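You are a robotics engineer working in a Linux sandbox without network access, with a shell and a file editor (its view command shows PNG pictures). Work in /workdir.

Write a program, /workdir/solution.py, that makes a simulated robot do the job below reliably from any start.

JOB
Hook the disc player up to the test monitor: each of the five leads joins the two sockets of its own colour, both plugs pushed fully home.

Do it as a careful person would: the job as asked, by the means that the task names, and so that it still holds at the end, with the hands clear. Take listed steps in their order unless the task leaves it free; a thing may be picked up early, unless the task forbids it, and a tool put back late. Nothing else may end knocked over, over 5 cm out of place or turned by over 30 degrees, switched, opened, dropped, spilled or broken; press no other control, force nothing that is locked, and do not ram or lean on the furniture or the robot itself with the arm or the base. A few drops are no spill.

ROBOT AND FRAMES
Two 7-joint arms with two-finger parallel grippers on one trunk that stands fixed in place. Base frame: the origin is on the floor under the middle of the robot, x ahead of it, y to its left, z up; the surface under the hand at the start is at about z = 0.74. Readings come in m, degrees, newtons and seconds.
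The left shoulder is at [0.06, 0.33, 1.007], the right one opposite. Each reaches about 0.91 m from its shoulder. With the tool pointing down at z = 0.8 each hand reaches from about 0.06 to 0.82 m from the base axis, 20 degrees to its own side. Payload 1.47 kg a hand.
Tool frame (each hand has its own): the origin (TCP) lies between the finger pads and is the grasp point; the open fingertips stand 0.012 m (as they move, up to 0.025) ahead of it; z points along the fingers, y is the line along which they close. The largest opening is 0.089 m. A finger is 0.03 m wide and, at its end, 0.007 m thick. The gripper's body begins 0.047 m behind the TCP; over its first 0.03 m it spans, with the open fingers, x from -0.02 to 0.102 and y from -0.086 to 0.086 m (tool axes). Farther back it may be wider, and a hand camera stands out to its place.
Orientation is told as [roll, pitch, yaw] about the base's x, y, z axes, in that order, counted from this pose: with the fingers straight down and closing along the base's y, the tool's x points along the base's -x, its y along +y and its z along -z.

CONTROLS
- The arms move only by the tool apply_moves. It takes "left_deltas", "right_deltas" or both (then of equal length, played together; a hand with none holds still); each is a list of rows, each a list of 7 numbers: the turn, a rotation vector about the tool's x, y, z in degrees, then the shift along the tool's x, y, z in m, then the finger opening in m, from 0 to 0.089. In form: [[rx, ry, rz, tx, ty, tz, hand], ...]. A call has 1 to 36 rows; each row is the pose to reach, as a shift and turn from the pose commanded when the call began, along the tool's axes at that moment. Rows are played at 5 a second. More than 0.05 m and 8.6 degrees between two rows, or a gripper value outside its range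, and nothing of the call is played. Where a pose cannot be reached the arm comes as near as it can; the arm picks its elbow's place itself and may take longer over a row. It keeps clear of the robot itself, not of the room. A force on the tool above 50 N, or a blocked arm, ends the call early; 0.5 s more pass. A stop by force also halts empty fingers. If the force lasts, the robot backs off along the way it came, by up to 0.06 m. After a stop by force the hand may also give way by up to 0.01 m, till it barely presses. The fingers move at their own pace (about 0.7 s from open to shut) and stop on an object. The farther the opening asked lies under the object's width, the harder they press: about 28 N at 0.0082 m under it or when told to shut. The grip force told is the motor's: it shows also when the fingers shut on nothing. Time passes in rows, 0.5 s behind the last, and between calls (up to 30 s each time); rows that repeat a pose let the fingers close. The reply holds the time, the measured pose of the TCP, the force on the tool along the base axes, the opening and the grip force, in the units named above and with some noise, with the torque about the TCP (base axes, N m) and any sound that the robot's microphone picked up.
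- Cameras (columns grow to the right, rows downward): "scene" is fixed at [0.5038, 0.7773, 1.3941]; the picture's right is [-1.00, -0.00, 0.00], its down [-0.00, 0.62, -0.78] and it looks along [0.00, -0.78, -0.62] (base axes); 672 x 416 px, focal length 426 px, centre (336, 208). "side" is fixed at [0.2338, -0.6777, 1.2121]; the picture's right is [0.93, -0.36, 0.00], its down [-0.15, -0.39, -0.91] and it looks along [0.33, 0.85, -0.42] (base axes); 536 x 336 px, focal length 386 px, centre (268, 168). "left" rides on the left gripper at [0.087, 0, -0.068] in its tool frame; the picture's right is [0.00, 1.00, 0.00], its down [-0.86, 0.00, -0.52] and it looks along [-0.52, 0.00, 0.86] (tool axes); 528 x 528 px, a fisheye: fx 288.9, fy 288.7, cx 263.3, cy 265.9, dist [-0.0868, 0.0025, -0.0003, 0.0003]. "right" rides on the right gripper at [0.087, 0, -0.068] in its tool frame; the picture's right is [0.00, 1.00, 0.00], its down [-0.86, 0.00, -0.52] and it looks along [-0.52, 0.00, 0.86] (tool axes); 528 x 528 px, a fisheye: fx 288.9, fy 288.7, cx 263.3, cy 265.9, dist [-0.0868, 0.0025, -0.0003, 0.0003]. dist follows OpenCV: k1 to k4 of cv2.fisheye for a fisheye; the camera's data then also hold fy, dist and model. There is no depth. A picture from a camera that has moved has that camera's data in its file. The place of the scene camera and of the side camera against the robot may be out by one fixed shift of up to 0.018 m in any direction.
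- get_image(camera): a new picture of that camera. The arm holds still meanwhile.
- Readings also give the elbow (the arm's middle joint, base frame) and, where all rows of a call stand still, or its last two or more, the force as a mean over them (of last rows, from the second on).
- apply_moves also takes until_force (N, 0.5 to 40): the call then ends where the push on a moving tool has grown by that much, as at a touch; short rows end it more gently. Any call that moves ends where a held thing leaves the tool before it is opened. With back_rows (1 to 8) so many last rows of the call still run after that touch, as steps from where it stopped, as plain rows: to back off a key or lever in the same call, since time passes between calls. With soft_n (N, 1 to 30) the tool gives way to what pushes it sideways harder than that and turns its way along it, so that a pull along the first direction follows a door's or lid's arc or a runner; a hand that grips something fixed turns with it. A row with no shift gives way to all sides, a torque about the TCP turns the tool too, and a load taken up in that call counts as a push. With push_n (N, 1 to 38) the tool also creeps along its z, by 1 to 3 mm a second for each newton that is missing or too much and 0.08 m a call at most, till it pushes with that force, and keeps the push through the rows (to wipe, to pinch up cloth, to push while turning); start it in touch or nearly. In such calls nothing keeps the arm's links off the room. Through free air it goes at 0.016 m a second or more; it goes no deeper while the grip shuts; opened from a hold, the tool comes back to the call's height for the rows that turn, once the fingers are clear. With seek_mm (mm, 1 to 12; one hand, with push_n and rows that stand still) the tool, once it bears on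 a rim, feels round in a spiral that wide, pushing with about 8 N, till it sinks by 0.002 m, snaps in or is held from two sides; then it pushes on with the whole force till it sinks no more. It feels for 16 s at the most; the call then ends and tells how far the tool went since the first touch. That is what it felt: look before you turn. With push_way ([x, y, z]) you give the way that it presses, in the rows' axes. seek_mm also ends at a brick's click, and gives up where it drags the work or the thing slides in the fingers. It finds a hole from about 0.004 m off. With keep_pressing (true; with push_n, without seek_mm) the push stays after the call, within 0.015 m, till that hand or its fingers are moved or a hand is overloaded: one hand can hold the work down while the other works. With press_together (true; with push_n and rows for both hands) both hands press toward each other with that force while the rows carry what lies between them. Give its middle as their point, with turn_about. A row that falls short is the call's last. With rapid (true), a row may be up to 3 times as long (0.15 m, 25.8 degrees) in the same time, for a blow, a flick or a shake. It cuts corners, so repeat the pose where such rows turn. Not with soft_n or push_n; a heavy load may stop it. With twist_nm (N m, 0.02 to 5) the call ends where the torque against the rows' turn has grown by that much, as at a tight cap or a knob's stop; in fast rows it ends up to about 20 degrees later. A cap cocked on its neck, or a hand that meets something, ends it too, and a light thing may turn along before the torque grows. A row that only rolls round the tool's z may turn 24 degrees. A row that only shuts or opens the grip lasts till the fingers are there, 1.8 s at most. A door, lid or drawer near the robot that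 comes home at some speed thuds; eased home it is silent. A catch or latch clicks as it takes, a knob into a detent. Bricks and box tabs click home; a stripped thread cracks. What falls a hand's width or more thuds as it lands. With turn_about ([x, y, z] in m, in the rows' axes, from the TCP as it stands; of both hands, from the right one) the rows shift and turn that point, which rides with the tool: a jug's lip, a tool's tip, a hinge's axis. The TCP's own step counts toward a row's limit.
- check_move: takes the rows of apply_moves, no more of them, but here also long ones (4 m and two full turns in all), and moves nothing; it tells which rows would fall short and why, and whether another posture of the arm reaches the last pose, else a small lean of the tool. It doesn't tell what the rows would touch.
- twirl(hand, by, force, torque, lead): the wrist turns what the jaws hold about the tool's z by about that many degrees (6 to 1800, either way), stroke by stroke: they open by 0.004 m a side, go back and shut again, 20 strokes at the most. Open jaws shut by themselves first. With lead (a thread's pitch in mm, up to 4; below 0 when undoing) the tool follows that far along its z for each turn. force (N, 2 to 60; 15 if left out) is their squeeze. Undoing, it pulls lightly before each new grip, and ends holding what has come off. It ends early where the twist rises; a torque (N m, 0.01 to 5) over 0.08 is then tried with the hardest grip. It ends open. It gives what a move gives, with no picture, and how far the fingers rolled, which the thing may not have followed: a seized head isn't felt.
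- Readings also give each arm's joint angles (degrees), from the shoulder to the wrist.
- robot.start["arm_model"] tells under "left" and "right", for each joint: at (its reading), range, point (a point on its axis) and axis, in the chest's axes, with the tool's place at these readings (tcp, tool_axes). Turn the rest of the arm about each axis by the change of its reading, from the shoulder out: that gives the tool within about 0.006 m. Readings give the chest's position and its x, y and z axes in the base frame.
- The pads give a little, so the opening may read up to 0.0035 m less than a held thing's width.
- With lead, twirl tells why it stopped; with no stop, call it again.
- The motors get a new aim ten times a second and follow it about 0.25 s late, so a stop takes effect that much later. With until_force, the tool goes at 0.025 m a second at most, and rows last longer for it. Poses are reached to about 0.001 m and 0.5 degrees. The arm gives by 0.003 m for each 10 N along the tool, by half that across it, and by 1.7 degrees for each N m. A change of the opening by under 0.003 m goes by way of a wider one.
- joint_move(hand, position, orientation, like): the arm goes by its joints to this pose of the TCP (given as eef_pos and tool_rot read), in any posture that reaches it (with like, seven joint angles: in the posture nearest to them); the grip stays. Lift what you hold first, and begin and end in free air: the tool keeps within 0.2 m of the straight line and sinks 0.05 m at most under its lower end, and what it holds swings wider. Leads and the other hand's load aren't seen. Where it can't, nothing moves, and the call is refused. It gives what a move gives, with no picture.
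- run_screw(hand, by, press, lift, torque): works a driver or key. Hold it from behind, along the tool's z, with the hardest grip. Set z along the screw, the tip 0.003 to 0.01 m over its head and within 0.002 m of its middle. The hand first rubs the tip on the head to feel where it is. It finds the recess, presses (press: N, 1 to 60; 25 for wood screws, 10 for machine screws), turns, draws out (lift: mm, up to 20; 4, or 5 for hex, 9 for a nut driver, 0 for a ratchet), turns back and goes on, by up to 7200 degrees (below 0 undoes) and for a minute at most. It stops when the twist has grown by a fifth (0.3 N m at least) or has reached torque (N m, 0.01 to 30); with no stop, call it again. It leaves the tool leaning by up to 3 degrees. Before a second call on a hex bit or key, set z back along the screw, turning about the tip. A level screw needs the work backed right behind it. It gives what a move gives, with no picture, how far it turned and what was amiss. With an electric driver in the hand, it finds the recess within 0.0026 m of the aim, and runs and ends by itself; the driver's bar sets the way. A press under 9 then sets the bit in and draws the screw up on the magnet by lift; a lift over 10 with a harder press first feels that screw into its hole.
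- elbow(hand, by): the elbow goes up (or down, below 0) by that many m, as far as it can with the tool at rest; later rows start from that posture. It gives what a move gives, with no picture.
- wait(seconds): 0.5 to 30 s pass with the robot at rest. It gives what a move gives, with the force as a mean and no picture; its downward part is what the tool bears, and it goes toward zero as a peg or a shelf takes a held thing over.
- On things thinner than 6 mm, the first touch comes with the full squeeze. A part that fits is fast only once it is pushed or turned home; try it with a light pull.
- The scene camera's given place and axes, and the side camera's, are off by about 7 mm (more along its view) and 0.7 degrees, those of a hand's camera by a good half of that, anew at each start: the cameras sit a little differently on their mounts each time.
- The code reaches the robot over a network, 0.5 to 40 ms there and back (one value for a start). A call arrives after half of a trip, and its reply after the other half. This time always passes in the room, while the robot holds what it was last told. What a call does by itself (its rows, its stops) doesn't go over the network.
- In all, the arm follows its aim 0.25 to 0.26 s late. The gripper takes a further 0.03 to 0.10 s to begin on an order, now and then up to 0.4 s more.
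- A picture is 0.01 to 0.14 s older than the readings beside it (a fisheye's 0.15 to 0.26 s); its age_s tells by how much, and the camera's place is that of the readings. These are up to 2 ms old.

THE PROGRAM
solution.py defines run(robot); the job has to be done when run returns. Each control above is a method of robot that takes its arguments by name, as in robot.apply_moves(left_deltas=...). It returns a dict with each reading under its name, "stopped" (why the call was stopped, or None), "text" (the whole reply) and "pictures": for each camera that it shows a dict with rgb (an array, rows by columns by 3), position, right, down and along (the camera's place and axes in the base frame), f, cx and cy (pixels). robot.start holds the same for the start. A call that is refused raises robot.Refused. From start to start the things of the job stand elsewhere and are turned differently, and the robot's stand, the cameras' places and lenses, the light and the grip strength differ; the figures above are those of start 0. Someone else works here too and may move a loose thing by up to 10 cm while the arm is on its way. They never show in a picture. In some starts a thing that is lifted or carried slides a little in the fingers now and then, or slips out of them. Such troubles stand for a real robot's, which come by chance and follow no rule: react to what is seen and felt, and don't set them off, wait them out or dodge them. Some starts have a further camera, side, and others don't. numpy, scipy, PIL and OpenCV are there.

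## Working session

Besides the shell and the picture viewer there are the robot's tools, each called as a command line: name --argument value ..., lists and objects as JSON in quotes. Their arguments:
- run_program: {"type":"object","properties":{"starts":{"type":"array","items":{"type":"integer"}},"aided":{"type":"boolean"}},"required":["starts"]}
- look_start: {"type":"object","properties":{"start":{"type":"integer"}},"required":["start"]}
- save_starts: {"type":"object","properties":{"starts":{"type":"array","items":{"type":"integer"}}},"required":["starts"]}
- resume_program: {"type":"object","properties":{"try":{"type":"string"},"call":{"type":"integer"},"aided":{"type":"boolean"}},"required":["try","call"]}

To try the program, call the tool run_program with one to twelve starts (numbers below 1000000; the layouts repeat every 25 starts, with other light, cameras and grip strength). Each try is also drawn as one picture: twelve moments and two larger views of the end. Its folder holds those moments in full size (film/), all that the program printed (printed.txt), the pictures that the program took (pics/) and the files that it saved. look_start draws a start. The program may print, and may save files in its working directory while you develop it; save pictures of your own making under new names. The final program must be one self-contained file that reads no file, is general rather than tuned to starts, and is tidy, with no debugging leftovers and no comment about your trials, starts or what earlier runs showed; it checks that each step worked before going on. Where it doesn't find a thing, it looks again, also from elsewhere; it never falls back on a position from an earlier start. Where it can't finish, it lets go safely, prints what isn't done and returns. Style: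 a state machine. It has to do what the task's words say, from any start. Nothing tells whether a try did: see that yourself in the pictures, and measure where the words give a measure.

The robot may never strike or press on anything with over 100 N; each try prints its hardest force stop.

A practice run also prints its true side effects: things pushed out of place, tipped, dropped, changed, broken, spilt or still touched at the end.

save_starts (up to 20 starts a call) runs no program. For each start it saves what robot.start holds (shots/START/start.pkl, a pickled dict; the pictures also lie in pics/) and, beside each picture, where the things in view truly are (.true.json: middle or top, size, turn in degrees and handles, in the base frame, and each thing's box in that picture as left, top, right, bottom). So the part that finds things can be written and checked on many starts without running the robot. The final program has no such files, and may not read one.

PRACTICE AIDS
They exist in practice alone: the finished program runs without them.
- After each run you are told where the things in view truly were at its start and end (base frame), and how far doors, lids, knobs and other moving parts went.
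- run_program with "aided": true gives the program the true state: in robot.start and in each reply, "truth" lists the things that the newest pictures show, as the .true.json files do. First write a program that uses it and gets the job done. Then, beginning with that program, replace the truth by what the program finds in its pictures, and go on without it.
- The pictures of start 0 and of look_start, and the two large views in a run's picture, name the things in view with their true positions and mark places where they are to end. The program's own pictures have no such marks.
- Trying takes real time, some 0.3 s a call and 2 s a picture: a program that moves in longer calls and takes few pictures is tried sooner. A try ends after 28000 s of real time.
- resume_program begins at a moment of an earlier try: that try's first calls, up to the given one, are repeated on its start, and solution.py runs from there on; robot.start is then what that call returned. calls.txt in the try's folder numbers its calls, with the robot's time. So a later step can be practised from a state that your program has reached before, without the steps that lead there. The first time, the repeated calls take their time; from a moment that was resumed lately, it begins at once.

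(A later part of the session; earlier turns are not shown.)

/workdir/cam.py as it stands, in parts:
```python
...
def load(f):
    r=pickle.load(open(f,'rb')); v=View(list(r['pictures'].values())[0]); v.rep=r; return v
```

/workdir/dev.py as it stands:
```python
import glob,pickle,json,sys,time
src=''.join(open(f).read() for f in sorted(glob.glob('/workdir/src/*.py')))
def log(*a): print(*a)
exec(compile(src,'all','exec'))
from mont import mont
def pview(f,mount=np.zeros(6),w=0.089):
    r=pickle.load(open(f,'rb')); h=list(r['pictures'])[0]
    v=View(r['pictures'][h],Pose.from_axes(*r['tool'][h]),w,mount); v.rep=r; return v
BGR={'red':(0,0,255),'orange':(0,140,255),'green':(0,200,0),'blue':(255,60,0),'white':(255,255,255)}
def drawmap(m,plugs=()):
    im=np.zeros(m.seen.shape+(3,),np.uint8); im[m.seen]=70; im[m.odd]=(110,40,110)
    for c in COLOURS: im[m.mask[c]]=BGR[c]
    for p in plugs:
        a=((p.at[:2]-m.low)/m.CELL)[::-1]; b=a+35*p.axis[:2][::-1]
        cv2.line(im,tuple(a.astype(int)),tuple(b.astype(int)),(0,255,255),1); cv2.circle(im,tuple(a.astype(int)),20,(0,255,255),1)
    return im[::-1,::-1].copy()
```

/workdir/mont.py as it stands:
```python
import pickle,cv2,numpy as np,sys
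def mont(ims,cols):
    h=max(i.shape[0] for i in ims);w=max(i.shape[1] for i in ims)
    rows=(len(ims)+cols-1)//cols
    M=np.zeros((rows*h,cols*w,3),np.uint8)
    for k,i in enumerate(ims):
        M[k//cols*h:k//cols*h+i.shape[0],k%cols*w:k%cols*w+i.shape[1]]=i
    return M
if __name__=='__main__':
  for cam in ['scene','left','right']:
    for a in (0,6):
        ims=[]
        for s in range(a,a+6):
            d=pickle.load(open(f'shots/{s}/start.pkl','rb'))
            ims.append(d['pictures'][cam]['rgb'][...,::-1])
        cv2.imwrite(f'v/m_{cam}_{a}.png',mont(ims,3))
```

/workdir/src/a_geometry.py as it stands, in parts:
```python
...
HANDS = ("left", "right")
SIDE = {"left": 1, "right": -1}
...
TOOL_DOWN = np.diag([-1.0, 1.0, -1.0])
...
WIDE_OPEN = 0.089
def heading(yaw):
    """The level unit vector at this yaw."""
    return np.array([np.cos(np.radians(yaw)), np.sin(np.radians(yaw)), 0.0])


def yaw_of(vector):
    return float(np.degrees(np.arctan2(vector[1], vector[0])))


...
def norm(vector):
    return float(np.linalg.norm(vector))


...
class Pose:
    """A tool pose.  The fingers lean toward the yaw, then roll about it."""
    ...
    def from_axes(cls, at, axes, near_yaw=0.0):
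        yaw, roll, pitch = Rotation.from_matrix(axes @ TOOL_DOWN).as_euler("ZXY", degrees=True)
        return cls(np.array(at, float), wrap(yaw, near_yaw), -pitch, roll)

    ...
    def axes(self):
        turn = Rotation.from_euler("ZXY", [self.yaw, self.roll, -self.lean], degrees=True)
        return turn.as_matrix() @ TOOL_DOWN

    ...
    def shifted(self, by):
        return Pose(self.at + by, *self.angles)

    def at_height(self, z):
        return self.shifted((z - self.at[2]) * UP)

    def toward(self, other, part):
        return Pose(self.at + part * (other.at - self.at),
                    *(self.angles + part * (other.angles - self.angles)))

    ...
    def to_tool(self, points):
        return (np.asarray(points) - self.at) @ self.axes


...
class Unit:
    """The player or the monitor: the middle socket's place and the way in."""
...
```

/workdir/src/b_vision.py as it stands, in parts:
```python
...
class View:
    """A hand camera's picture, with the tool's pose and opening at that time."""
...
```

View /workdir/v/a.png

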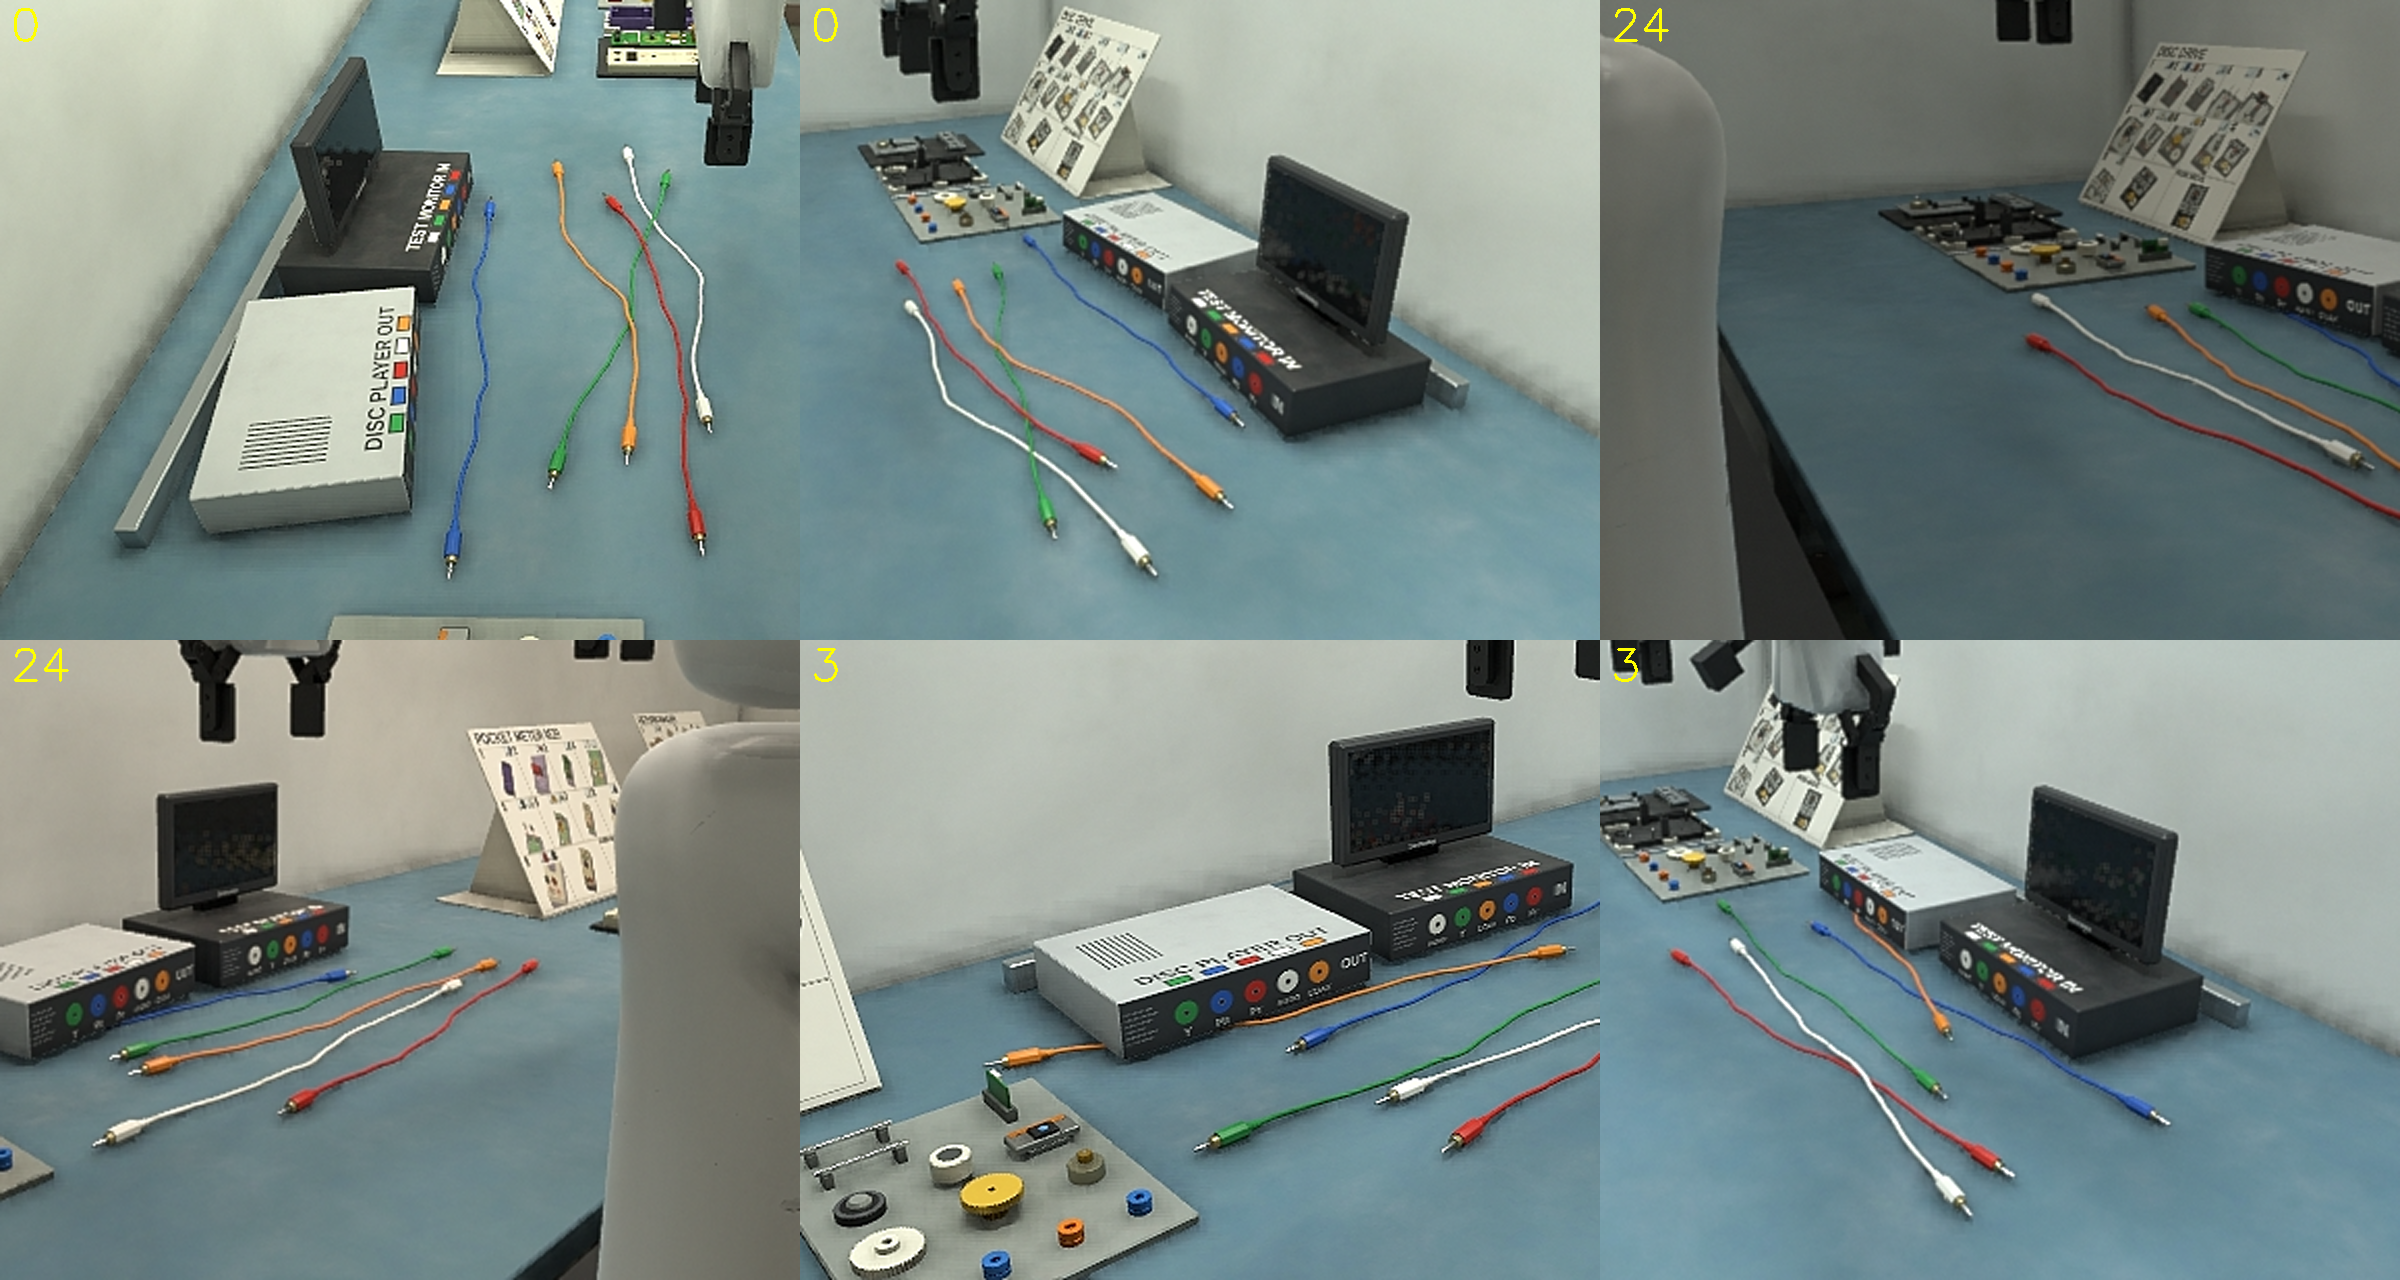

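```bash
cd /workdir; sed -i 's/^SCREEN = .*/SCREEN = ((0.10, 0.14), (-0.10, 0.10), (0.026, 0.18))/' src/a_geometry.py
cat > src/c_rig.py <<'E'
# ---------------------------------------------------------------- arms

class Rig:
    """The two arms and their cameras, with the newest readings."""
    MOST_ROWS = 36

    def __init__(self, robot):
        self.robot, self.reading = robot, robot.start
        self.mount = {hand: np.zeros(6) for hand in HANDS}
        self.asked = {hand: min(self.opening(hand), WIDE_OPEN) for hand in HANDS}

    def pose(self, hand):
        turn = Rotation.from_euler("xyz", self.reading[f"{hand}_tool_rot"], degrees=True)
        return Pose.from_axes(self.reading[f"{hand}_eef_pos"], turn.as_matrix() @ TOOL_DOWN, 85 * SIDE[hand])

    def opening(self, hand):
        return float(self.reading[f"{hand}_width"])

    def force(self, hand):
        return np.array(self.reading.get(f"{hand}_mean force", self.reading[f"{hand}_force"]), float)

    def heard(self, sound):
        return any(line.startswith("heard") and sound in line for line in self.reading["text"].splitlines())

    def look(self, hand):
        picture = self.robot.get_image(camera=hand)["pictures"][hand]
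        return View(picture, self.pose(hand), self.opening(hand), self.mount[hand])

    def play(self, paths, **options):
        """Run each hand through its poses, a row for each.  False if the robot stopped on the way."""
        for first in range(0, max(map(len, paths.values())), self.MOST_ROWS):
            rows = {}
            for hand, poses in paths.items():
                now = self.pose(hand)
                rows[f"{hand}_deltas"] = [
                    [*Rotation.from_matrix(now.axes.T @ pose.axes).as_rotvec(degrees=True).tolist(),
                     *now.to_tool(pose.at).tolist(), self.asked[hand]]
                    for pose in poses[first:first + self.MOST_ROWS]]
            self.reading = self.robot.apply_moves(**rows, **options)
            if self.reading["stopped"]:
                return False
        return True

    def move_both(self, ways, step=0.045, hold=0, **options):
        """Take each hand through its waypoints in straight lines, then stand for some rows."""
        paths = {}
        for hand, waypoints in ways.items():
            poses = [self.pose(hand)]
            for goal in waypoints:
                start = poses[-1]
                count = int(np.ceil(max(norm(goal.at - start.at) / step, norm(goal.angles - start.angles) / 7.5, 1)))
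                poses += [start.toward(goal, (k + 1) / count) for k in range(count)]
            paths[hand] = poses[1:]
        length = max(map(len, paths.values())) + hold
        return self.play({hand: poses + poses[-1:] * (length - len(poses)) for hand, poses in paths.items()}, **options)

    def move(self, hand, *waypoints, **options):
        return self.move_both({hand: waypoints}, **options)

    def shift(self, hand, by, **options):
        return self.move(hand, self.pose(hand).shifted(by), **options)

    def settle(self, hand, goal, within=0.0005, tries=3):
        """Work off what is left between the tool and the goal.  Gives the distance that remains."""
        for _ in range(tries):
            now = self.pose(hand)
            if norm(goal.at - now.at) <= within and norm(goal.angles - now.angles) < 1.0:
                break
            self.move(hand, goal, step=0.02, hold=1)
        return norm(goal.at - self.pose(hand).at)

    def grip(self, hand, opening):
        self.asked[hand] = opening
        self.play({hand: [self.pose(hand)] * 3})


E
cat > devlog.py <<'E'
import pickle as _pk, time as _tm
_LOG=open('log.txt','w'); _T0=_tm.time()
def log(*a):
    _LOG.write(' '.join(str(np.round(x,4)) if isinstance(x,(np.ndarray,float,np.floating)) else str(x) for x in a)+'\n'); _LOG.flush()
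class _Spy:
    def __init__(s,robot): s.r=robot; s.start=robot.start; s.Refused=robot.Refused; s.n=0; s.calls=0; s.truth=None
    def __getattr__(s,k):
        f=getattr(s.r,k)
        def g(**kw):
            r=f(**kw); s.calls+=1
            if k=='get_image': s.truth=r.get('truth'); return r
            hs=[h for h in HANDS if h+'_deltas' in kw or kw.get('hand')==h]
            ex=[l for l in r['text'].split('\n') if not l.startswith(('left_','right_','time','chest','left joints','right joints'))]
            log('   #%d t=%.1f'%(s.calls,r['time']),k[:5],{a:b for a,b in kw.items() if not a.endswith('deltas')} or '',*['%s n%d %s %s F%s w%.4f'%(h[0],len(kw.get(h+'_deltas',[])),r[h+'_eef_pos'],r[h+'_tool_rot'],r.get(h+'_mean force',r[h+'_force']),r[h+'_width']) for h in hs],ex or '')
            return r
        return g
_look=Rig.look; _init=Rig.__init__
def _newinit(s,robot): _init(s,_Spy(robot))
def _newlook(s,hand):
    v=_look(s,hand); R=s.robot
    d=dict(hand=hand,picture=dict(rgb=cv2.imencode('.png',v.rgb)[1],f=v.focal[0],fy=v.focal[1],cx=v.centre[0],cy=v.centre[1],dist=v.dist,position=v.given_at,right=v.given_axes[:,0],down=v.given_axes[:,1],along=v.given_axes[:,2]),tool=(v.tool.at,*v.tool.angles),opening=v.opening,mount=s.mount[hand],truth=R.truth,units=[(u.centre,u.yaw,u.colours,u.has_screen,set(u.plugged)) for u in getattr(s,'dev_units',{}).values()])
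    _pk.dump(d,open('v%03d.pkl'%R.n,'wb')); log('   #%d VIEW'%R.calls,R.n,hand,'real %.0f'%(_tm.time()-_T0)); v.number=R.n; R.n+=1
    return v
Rig.__init__=_newinit; Rig.look=_newlook
E
cat > build.py <<'E'
import glob,sys,re
# build.py dev [extra.py] | final
src=''.join(open(f).read() for f in sorted(glob.glob('/workdir/src/*.py')))
if sys.argv[1]=='final':
    src=''.join(l for l in src.splitlines(True) if not l.rstrip().endswith('#DEV')).rstrip()+'\n'
else:
    src+='\n'+open('/workdir/devlog.py').read()+''.join(open(f).read() for f in sys.argv[2:])
compile(src,'solution.py','exec')
open('/workdir/solution.py','w').write(src); print(len(src.splitlines()),'lines')
E
python3 - <<'E'
import json,glob
for s in (3,24,21):
    seen=set()
    for f in glob.glob(f'/workdir/shots/{s}/pics/*.true.json')+glob.glob(f'/workdir/runs/006_start1{s:02d}/pics/*.true.json'):
        j=json.load(open(f)); 
        for o in [v for v in j.values() if isinstance(v,list)][0]:
            if o['name'].startswith(('orange' if s==3 else 'blue')) and 'damper' not in o['name'] and tuple(o['centre']) not in seen:
                seen.add(tuple(o['centre'])); print(s,o['name'],o['centre'],o.get('corners'))
E
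python3 - <<'E'
import pickle,glob
for s in (103,124,121):
    seen=set()
    for f in glob.glob(f'/workdir/runs/006_start{s}/p00*.pkl'):
        for o in pickle.load(open(f,'rb'))['truth']:
            if o['name'].startswith(('orange' if s==103 else 'blue')) and 'damper' not in o['name'] and tuple(o['centre']) not in seen:
                seen.add(tuple(o['centre'])); print(s,o['name'],o['centre'],o.get('corners'))
E
```

```text
3 orange phono lead [0.683, 0.204, 0.743] [[0.624, -0.014, 0.747], [0.624, -0.014, 0.747], [0.745, 0.42, 0.746], [0.745, 0.42, 0.746]]
3 orange plug [0.752, 0.445, 0.746] None
3 orange plug [0.616, -0.038, 0.747] None
24 blue phono lead [0.694, 0.137, 0.743] [[0.639, -0.082, 0.746], [0.639, -0.082, 0.746], [0.754, 0.355, 0.746], [0.754, 0.355, 0.746]]
24 blue plug [0.761, 0.379, 0.746] None
24 blue plug [0.633, -0.107, 0.746] None
21 blue phono lead [0.682, -0.053, 0.744] [[0.631, 0.168, 0.746], [0.724, -0.275, 0.746], [0.724, -0.275, 0.746], [0.631, 0.168, 0.746]]
21 blue plug [0.624, 0.193, 0.746] None
21 blue plug [0.73, -0.3, 0.746] None
103 orange phono lead [0.683, 0.204, 0.743] [[0.624, -0.014, 0.747], [0.624, -0.014, 0.747], [0.745, 0.42, 0.746], [0.745, 0.42, 0.746]]
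103 orange plug [0.752, 0.445, 0.746] None
103 orange plug [0.616, -0.038, 0.747] None
124 blue phono lead [0.694, 0.137, 0.743] [[0.639, -0.082, 0.746], [0.639, -0.082, 0.746], [0.754, 0.355, 0.746], [0.754, 0.355, 0.746]]
124 blue plug [0.761, 0.379, 0.746] None
124 blue plug [0.633, -0.107, 0.746] None
121 blue phono lead [0.682, -0.053, 0.744] [[0.631, 0.168, 0.746], [0.724, -0.275, 0.746], [0.724, -0.275, 0.746], [0.631, 0.168, 0.746]]
121 blue plug [0.624, 0.193, 0.746] None
121 blue plug [0.73, -0.3, 0.746] None
```

```bash
cd /workdir; cat > x1.py <<'E'
def run(robot):
    rig=Rig(robot)
    rig.move_both({'left':[Pose(np.array([0.52,0.30,1.0]))],'right':[Pose(np.array([0.52,-0.2,1.0]))]},hold=2)
    T=[]
    for h in HANDS: rig.look(h); T+=rig.robot.truth
    p=max((o for o in T if o['name'].endswith(' plug')),key=lambda o:o['centre'][0]); col=p['name'].split()[0]
    c=np.array(p['centre']); h='left' if c[1]>0 else 'right'
    lead=[o for o in T if o['name']==col+' phono lead'][0]
    e=min(lead['corners'],key=lambda q:norm(np.array(q)-c)); yaw=yaw_of(c-e)
    g=Pose(np.r_[c[:2],0.7665]-0.005*heading(yaw),yaw)
    rig.asked[h]=0.026
    rig.move(h,g.at_height(0.9),g.at_height(0.83),hold=2); rig.look(h)
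    rig.move(h,g.at_height(0.785),hold=1); rig.settle(h,g.at_height(0.785))
    rig.move(h,g,step=0.004,until_force=6); rig.grip(h,0); rig.look(h)
    rig.shift(h,0.003*UP)
    for k in range(6):
        ok=rig.shift(h,[-0.03,0,0],step=0.004,until_force=4,hold=2); rig.look(h)
        log([(o['name'],o['centre']) for o in rig.robot.truth if col in o['name']])
        if not ok: break
    rig.robot.get_image(camera='scene')
    rig.shift(h,-0.003*UP); rig.grip(h,0.026); rig.shift(h,0.08*UP,hold=2); rig.look(h)
E
python3 build.py dev x1.py
```

```text
661 lines
```

run_program --starts '[3,24,21]' --aided true

```text
start 3: the program ran to its end; ended at 19 s after 20 calls; force stops 0; side effects: none; picture: runs/007_start3/film.png
truly, at the start (base frame, m): red phono lead middle [0.474, 0.015, 0.743]; red plug middle [0.432, 0.262, 0.746], turned 19.0 degrees; red plug middle [0.522, -0.231, 0.746], turned 24.0 degrees; white phono lead middle [0.493, 0.001, 0.744]; white plug middle [0.506, 0.253, 0.746], turned 176.0 degrees; white plug middle [0.471, -0.249, 0.746], turned -4.0 degrees; green phono lead middle [0.54, 0.135, 0.743]; green plug middle [0.542, 0.386, 0.746], turned 17.0 degrees; green plug middle [0.543, -0.117, 0.746], turned 13.0 degrees; orange phono lead middle [0.683, 0.204, 0.743]; orange plug middle [0.752, 0.445, 0.746], turned -80.0 degrees; orange plug middle [0.616, -0.038, 0.747], turned 75.0 degrees; blue phono lead middle [0.652, 0.003, 0.743]; blue plug middle [0.622, 0.253, 0.746], turned 16.0 degrees; blue plug middle [0.687, -0.246, 0.746], turned 24.0 degrees; test monitor middle [0.781, -0.034, 0.844], turned -93.0 degrees
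truly, at the end (base frame, m): red phono lead middle [0.474, 0.015, 0.743]; red plug middle [0.432, 0.262, 0.746], turned 19.0 degrees; red plug middle [0.522, -0.231, 0.746], turned 24.0 degrees; white phono lead middle [0.493, 0.001, 0.744]; white plug middle [0.506, 0.253, 0.746], turned 176.0 degrees; white plug middle [0.471, -0.249, 0.746], turned -4.0 degrees; green phono lead middle [0.54, 0.135, 0.743]; green plug middle [0.542, 0.386, 0.746], turned 17.0 degrees; green plug middle [0.543, -0.117, 0.746], turned 13.0 degrees; orange phono lead middle [0.688, 0.198, 0.743]; orange plug middle [0.725, 0.446, 0.747], turned -8.0 degrees; orange plug middle [0.615, -0.042, 0.747], turned 160.0 degrees; blue phono lead middle [0.652, 0.003, 0.743]; blue plug middle [0.622, 0.253, 0.746], turned 17.0 degrees; blue plug middle [0.687, -0.246, 0.746], turned 24.0 degrees; driver board middle [0.674, 0.488, 0.762], turned -91.0 degrees

start 24: the program ran to its end; ended at 32 s after 30 calls; force stops 0; side effects: none; picture: runs/007_start24/film.png
truly, at the start (base frame, m): red phono lead middle [0.457, -0.057, 0.743]; red plug middle [0.429, 0.193, 0.746], turned 18.0 degrees; red plug middle [0.491, -0.306, 0.746], turned 22.0 degrees; white phono lead middle [0.498, 0.081, 0.743]; white plug middle [0.488, 0.333, 0.746], turned 22.0 degrees; white plug middle [0.514, -0.17, 0.746], turned 18.0 degrees; green phono lead middle [0.605, -0.032, 0.743]; green plug middle [0.614, 0.219, 0.746], turned 16.0 degrees; green plug middle [0.602, -0.284, 0.746], turned 11.0 degrees; orange phono lead middle [0.549, -0.021, 0.743]; orange plug middle [0.572, 0.229, 0.746], turned 5.0 degrees; orange plug middle [0.531, -0.272, 0.746], turned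 14.0 degrees; blue phono lead middle [0.694, 0.137, 0.743]; blue plug middle [0.761, 0.379, 0.746], turned -22.0 degrees; blue plug middle [0.633, -0.107, 0.746], turned 49.0 degrees; blue damper middle [0.503, 0.426, 0.753], turned -90.0 degrees
truly, at the end (base frame, m): red phono lead middle [0.457, -0.057, 0.743]; red plug middle [0.429, 0.193, 0.746], turned 18.0 degrees; red plug middle [0.491, -0.306, 0.746], turned 22.0 degrees; white phono lead middle [0.498, 0.081, 0.743]; white plug middle [0.488, 0.333, 0.746], turned 22.0 degrees; white plug middle [0.514, -0.17, 0.746], turned 18.0 degrees; green phono lead middle [0.605, -0.032, 0.743]; green plug middle [0.614, 0.219, 0.746], turned 16.0 degrees; green plug middle [0.602, -0.284, 0.746], turned 11.0 degrees; orange phono lead middle [0.549, -0.021, 0.743]; orange plug middle [0.572, 0.229, 0.746], turned 5.0 degrees; orange plug middle [0.531, -0.272, 0.746], turned 14.0 degrees; blue phono lead middle [0.687, 0.204, 0.743]; blue plug middle [0.574, 0.386, 0.748], turned -150.0 degrees; blue plug middle [0.669, -0.019, 0.747], turned -21.0 degrees; tray motor middle [0.56, 0.433, 0.757], turned -90.0 degrees

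start 21: the program ran to its end; ended at 30 s after 28 calls; force stops 0; side effects: none; picture: runs/007_start21/film.png
truly, at the start (base frame, m): red phono lead middle [0.464, -0.058, 0.743]; red plug middle [0.413, 0.188, 0.746], turned 21.0 degrees; red plug middle [0.52, -0.304, 0.746], turned 14.0 degrees; white phono lead middle [0.497, 0.047, 0.744]; white plug middle [0.516, 0.297, 0.746], turned -1.0 degrees; white plug middle [0.431, -0.189, 0.746], turned 57.0 degrees; green phono lead middle [0.639, -0.02, 0.743]; green plug middle [0.671, 0.226, 0.746], turned 4.0 degrees; green plug middle [0.624, -0.269, 0.746], turned 10.0 degrees; orange phono lead middle [0.601, 0.061, 0.743]; orange plug middle [0.605, 0.312, 0.746], turned 7.0 degrees; orange plug middle [0.602, -0.191, 0.746], turned 12.0 degrees; blue phono lead middle [0.682, -0.053, 0.744]; blue plug middle [0.624, 0.193, 0.746], turned 85.0 degrees; blue plug middle [0.73, -0.3, 0.746], turned 11.0 degrees; blue damper middle [0.503, 0.426, 0.753], turned -90.0 degrees
truly, at the end (base frame, m): red phono lead middle [0.464, -0.058, 0.743]; red plug middle [0.413, 0.188, 0.747], turned 14.0 degrees; red plug middle [0.518, -0.304, 0.746], turned 137.0 degrees; white phono lead middle [0.497, 0.047, 0.744]; white plug middle [0.516, 0.297, 0.746], turned -1.0 degrees; white plug middle [0.431, -0.189, 0.746], turned 57.0 degrees; green phono lead middle [0.616, -0.019, 0.743]; green plug middle [0.671, 0.227, 0.747], turned -6.0 degrees; green plug middle [0.531, -0.255, 0.747], turned 155.0 degrees; orange phono lead middle [0.597, 0.061, 0.743]; orange plug middle [0.605, 0.312, 0.747], turned 180.0 degrees; orange plug middle [0.556, -0.181, 0.747], turned -24.0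 degrees; blue phono lead middle [0.608, -0.061, 0.744]; blue plug middle [0.627, 0.187, 0.747], turned 12.0 degrees; blue plug middle [0.548, -0.304, 0.746], turned 135.0 degrees; blue damper middle [0.503, 0.426, 0.753], turned -90.0 degrees
```

```bash
cd /workdir; cat >> dev.py <<'E'
def lv(f,mount=None):
    d=pickle.load(open(f,'rb')); p=dict(d['picture']); p['rgb']=cv2.imdecode(p['rgb'],1)
    v=View(p,Pose(*d['tool']),d['opening'],d['mount'] if mount is None else mount); v.truth=d['truth']; v.hand=d['hand']
    v.units=[Unit(*u) for u in d['units']]; return v
def sheet(d,idx,cols=4,scale=1.0,out='v/a.png'):
    ims=[]
    for i in idx:
        v=lv(f'{d}/v{i:03d}.pkl'); im=cv2.resize(v.rgb[::-1,::-1,::-1],None,fx=scale,fy=scale,interpolation=cv2.INTER_AREA if scale<1 else cv2.INTER_CUBIC).copy(); cv2.putText(im,f'{i}{v.hand[0]}',(5,25),0,0.8,(0,255,255),2); ims.append(im)
    cv2.imwrite(out,mont(ims,cols))
E
cat > sh.py <<'E'
from dev import *
d=glob.glob('runs/'+sys.argv[1])[-1]
sheet(d,eval('list(np.r_[%s])'%sys.argv[2]),int(sys.argv[3]) if len(sys.argv)>3 else 4,float(sys.argv[4]) if len(sys.argv)>4 else 0.8)
E
for s in 3 24; do cut -c1-230 runs/007_start$s/log.txt; done; python3 sh.py 007_start24 2,3,4,5,6,7,9,10
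```

```text
   #1 t=1.8 apply  l n6 [0.5183, 0.3, 0.9977] [0.0, -0.1, 0.1] F[0.77, -0.05, -0.45] w0.0887 r n6 [0.5207, -0.2008, 0.9998] [0.0, 0.0, 0.0] F[0.37, -0.38, -0.25] w0.0887 
   #2 VIEW 0 left real 5
   #3 VIEW 1 right real 7
   #4 t=5.3 apply  l n14 [0.754, 0.4393, 0.832] [0.1, 0.1, 74.2] F[0.37, -0.11, -0.33] w0.0258 
   #5 VIEW 2 left real 13
   #6 t=6.6 apply  l n3 [0.7496, 0.4412, 0.7858] [0.1, 0.1, 74.2] F[-0.2, -0.9, -0.1] w0.0258 
   #7 t=7.5 apply  l n2 [0.7508, 0.4395, 0.7846] [-0.1, -0.4, 74.7] F[-0.4, -1.1, -0.4] w0.0258 
   #8 t=8.5 apply  l n2 [0.7506, 0.4402, 0.7845] [0.1, 0.1, 74.2] F[0.6, -0.1, 0.3] w0.0258 
   #9 t=9.4 apply  l n2 [0.7506, 0.4402, 0.7857] [0.1, 0.1, 74.2] F[0.3, -0.4, 0.2] w0.0258 
   #10 t=11.0 apply {'until_force': 6} l n5 [0.7505, 0.4403, 0.7664] [0.1, 0.1, 74.2] F[-0.3, -0.5, 0.4] w0.0258 
   #11 t=12.5 apply  l n3 [0.7506, 0.4401, 0.7662] [0.1, 0.1, 74.7] F[0.0, 0.03, 0.02] w0.0128 
   #12 VIEW 3 left real 24
   #13 t=13.4 apply  l n1 [0.7505, 0.4401, 0.7689] [0.1, 0.1, 74.7] F[-0.1, 0.4, -1.2] w0.0128 
   #14 t=15.8 apply {'until_force': 4} l n10 [0.7249, 0.4388, 0.769] [-0.1, 0.0, 74.7] F[0.6, 0.9, -0.3] w0.0128 ["stopped in row 9 (left hand): the force on the tool changed by as much as was asked; the commanded pose now lies on
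   #15 VIEW 4 left real 35
[('orange phono lead', [0.687, 0.199, 0.743]), ('orange plug', [0.726, 0.444, 0.749]), ('orange plug', [0.615, -0.041, 0.747])]
   #17 t=16.6 apply  l n1 [0.7252, 0.439, 0.7662] [-0.1, 0.0, 74.7] F[0.5, 0.9, -0.2] w0.0128 
   #18 t=18.0 apply  l n3 [0.7253, 0.4384, 0.7664] [-0.1, 0.0, 74.7] F[1.17, -0.86, 0.14] w0.0254 
   #19 t=19.3 apply  l n4 [0.7239, 0.438, 0.8471] [-0.1, 0.0, 74.7] F[-0.23, -0.04, 0.52] w0.0256 
   #20 VIEW 5 left real 48
   #1 t=2.0 apply  l n7 [0.5181, 0.2986, 0.9971] [0.0, 0.0, 0.0] F[0.14, 0.04, -0.1] w0.0887 r n7 [0.5186, -0.2014, 0.9987] [0.0, 0.0, 0.0] F[0.37, 0.49, -0.22] w0.0887 
   #2 VIEW 0 left real 5
   #3 VIEW 1 right real 7
   #4 t=5.5 apply  l n14 [0.7622, 0.3754, 0.8342] [0.2, -0.2, 73.8] F[0.0, 0.35, -0.21] w0.0255 
   #5 VIEW 2 left real 12
   #6 t=6.7 apply  l n3 [0.7588, 0.3737, 0.7836] [-0.3, 0.3, 73.8] F[0.0, -0.8, 0.1] w0.0255 
   #7 t=7.6 apply  l n2 [0.7592, 0.3749, 0.7848] [0.1, -0.3, 73.8] F[1.0, -0.3, 0.1] w0.0255 
   #8 t=8.5 apply  l n2 [0.7607, 0.3738, 0.785] [0.2, 0.2, 73.8] F[0.2, 0.3, 0.1] w0.0255 
   #9 t=9.4 apply  l n2 [0.7596, 0.3741, 0.7855] [-0.2, 0.0, 73.6] F[0.2, -0.6, -0.3] w0.0255 
   #10 t=11.0 apply {'until_force': 6} l n5 [0.7587, 0.3744, 0.7659] [-0.1, 0.0, 73.5] F[0.5, 0.4, -0.2] w0.0255 
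   #11 t=12.3 apply  l n3 [0.7593, 0.3755, 0.7661] [-0.1, 0.0, 73.6] F[-0.04, 0.31, 0.51] w0.0128 
   #12 VIEW 3 left real 22
   #13 t=13.1 apply  l n1 [0.7587, 0.3743, 0.769] [-0.1, 0.0, 73.5] F[-0.4, 0.6, -0.8] w0.0128 
   #14 t=15.6 apply {'until_force': 4} l n10 [0.7288, 0.3741, 0.7697] [-0.1, 0.0, 73.6] F[-0.14, -0.05, -0.24] w0.0128 
   #15 VIEW 4 left real 32
[('blue phono lead', [0.691, 0.131, 0.743]), ('blue plug', [0.73, 0.378, 0.75]), ('blue plug', [0.631, -0.113, 0.747])]
   #16 t=18.2 apply {'until_force': 4} l n10 [0.6992, 0.3738, 0.7698] [-0.2, -0.1, 73.6] F[0.83, 0.49, 1.46] w0.0128 
   #17 VIEW 5 left real 42
[('blue phono lead', [0.685, 0.13, 0.743]), ('blue plug', [0.7, 0.378, 0.75]), ('blue plug', [0.63, -0.114, 0.747])]
   #18 t=20.8 apply {'until_force': 4} l n10 [0.6695, 0.3745, 0.7697] [-0.2, 0.0, 73.6] F[0.93, -0.52, -0.11] w0.0128 
   #19 VIEW 6 left real 53
[('blue phono lead', [0.688, 0.141, 0.743]), ('blue plug', [0.671, 0.378, 0.75]), ('blue plug', [0.635, -0.1, 0.747])]
   #20 t=23.4 apply {'until_force': 4} l n10 [0.6387, 0.3739, 0.7696] [-0.2, 0.0, 73.6] F[0.11, 0.2, -0.38] w0.0128 
   #21 VIEW 7 left real 64
[('blue phono lead', [0.694, 0.164, 0.743]), ('blue plug', [0.64, 0.378, 0.75]), ('blue plug', [0.645, -0.07, 0.747])]
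   #22 t=25.9 apply {'until_force': 4} l n10 [0.6089, 0.3749, 0.7698] [-0.2, 0.0, 73.6] F[0.24, -0.32, -0.02] w0.0128 
   #23 VIEW 8 left real 74
[('blue phono lead', [0.69, 0.183, 0.743]), ('blue plug', [0.61, 0.378, 0.75]), ('blue plug', [0.656, -0.048, 0.747])]
   #24 t=28.5 apply {'until_force': 4} l n10 [0.5794, 0.3749, 0.7699] [-0.2, 0.0, 73.6] F[0.53, -0.66, 0.17] w0.0128 
   #25 VIEW 9 left real 83
[('blue phono lead', [0.686, 0.203, 0.743]), ('blue plug', [0.58, 0.378, 0.75]), ('blue plug', [0.669, -0.02, 0.747])]
   #27 t=29.4 apply  l n1 [0.5798, 0.3748, 0.7695] [-0.2, -0.2, 73.7] F[-2.4, -0.7, 6.7] w0.0128 
   #28 t=31.1 apply  l n3 [0.5797, 0.3748, 0.7696] [-0.2, -0.2, 73.7] F[-0.15, 0.35, 0.14] w0.0256 
   #29 t=32.4 apply  l n4 [0.5778, 0.3726, 0.8472] [0.1, 0.0, 73.7] F[-0.24, -0.18, 0.4] w0.0256 
   #30 VIEW 10 left real 96
```

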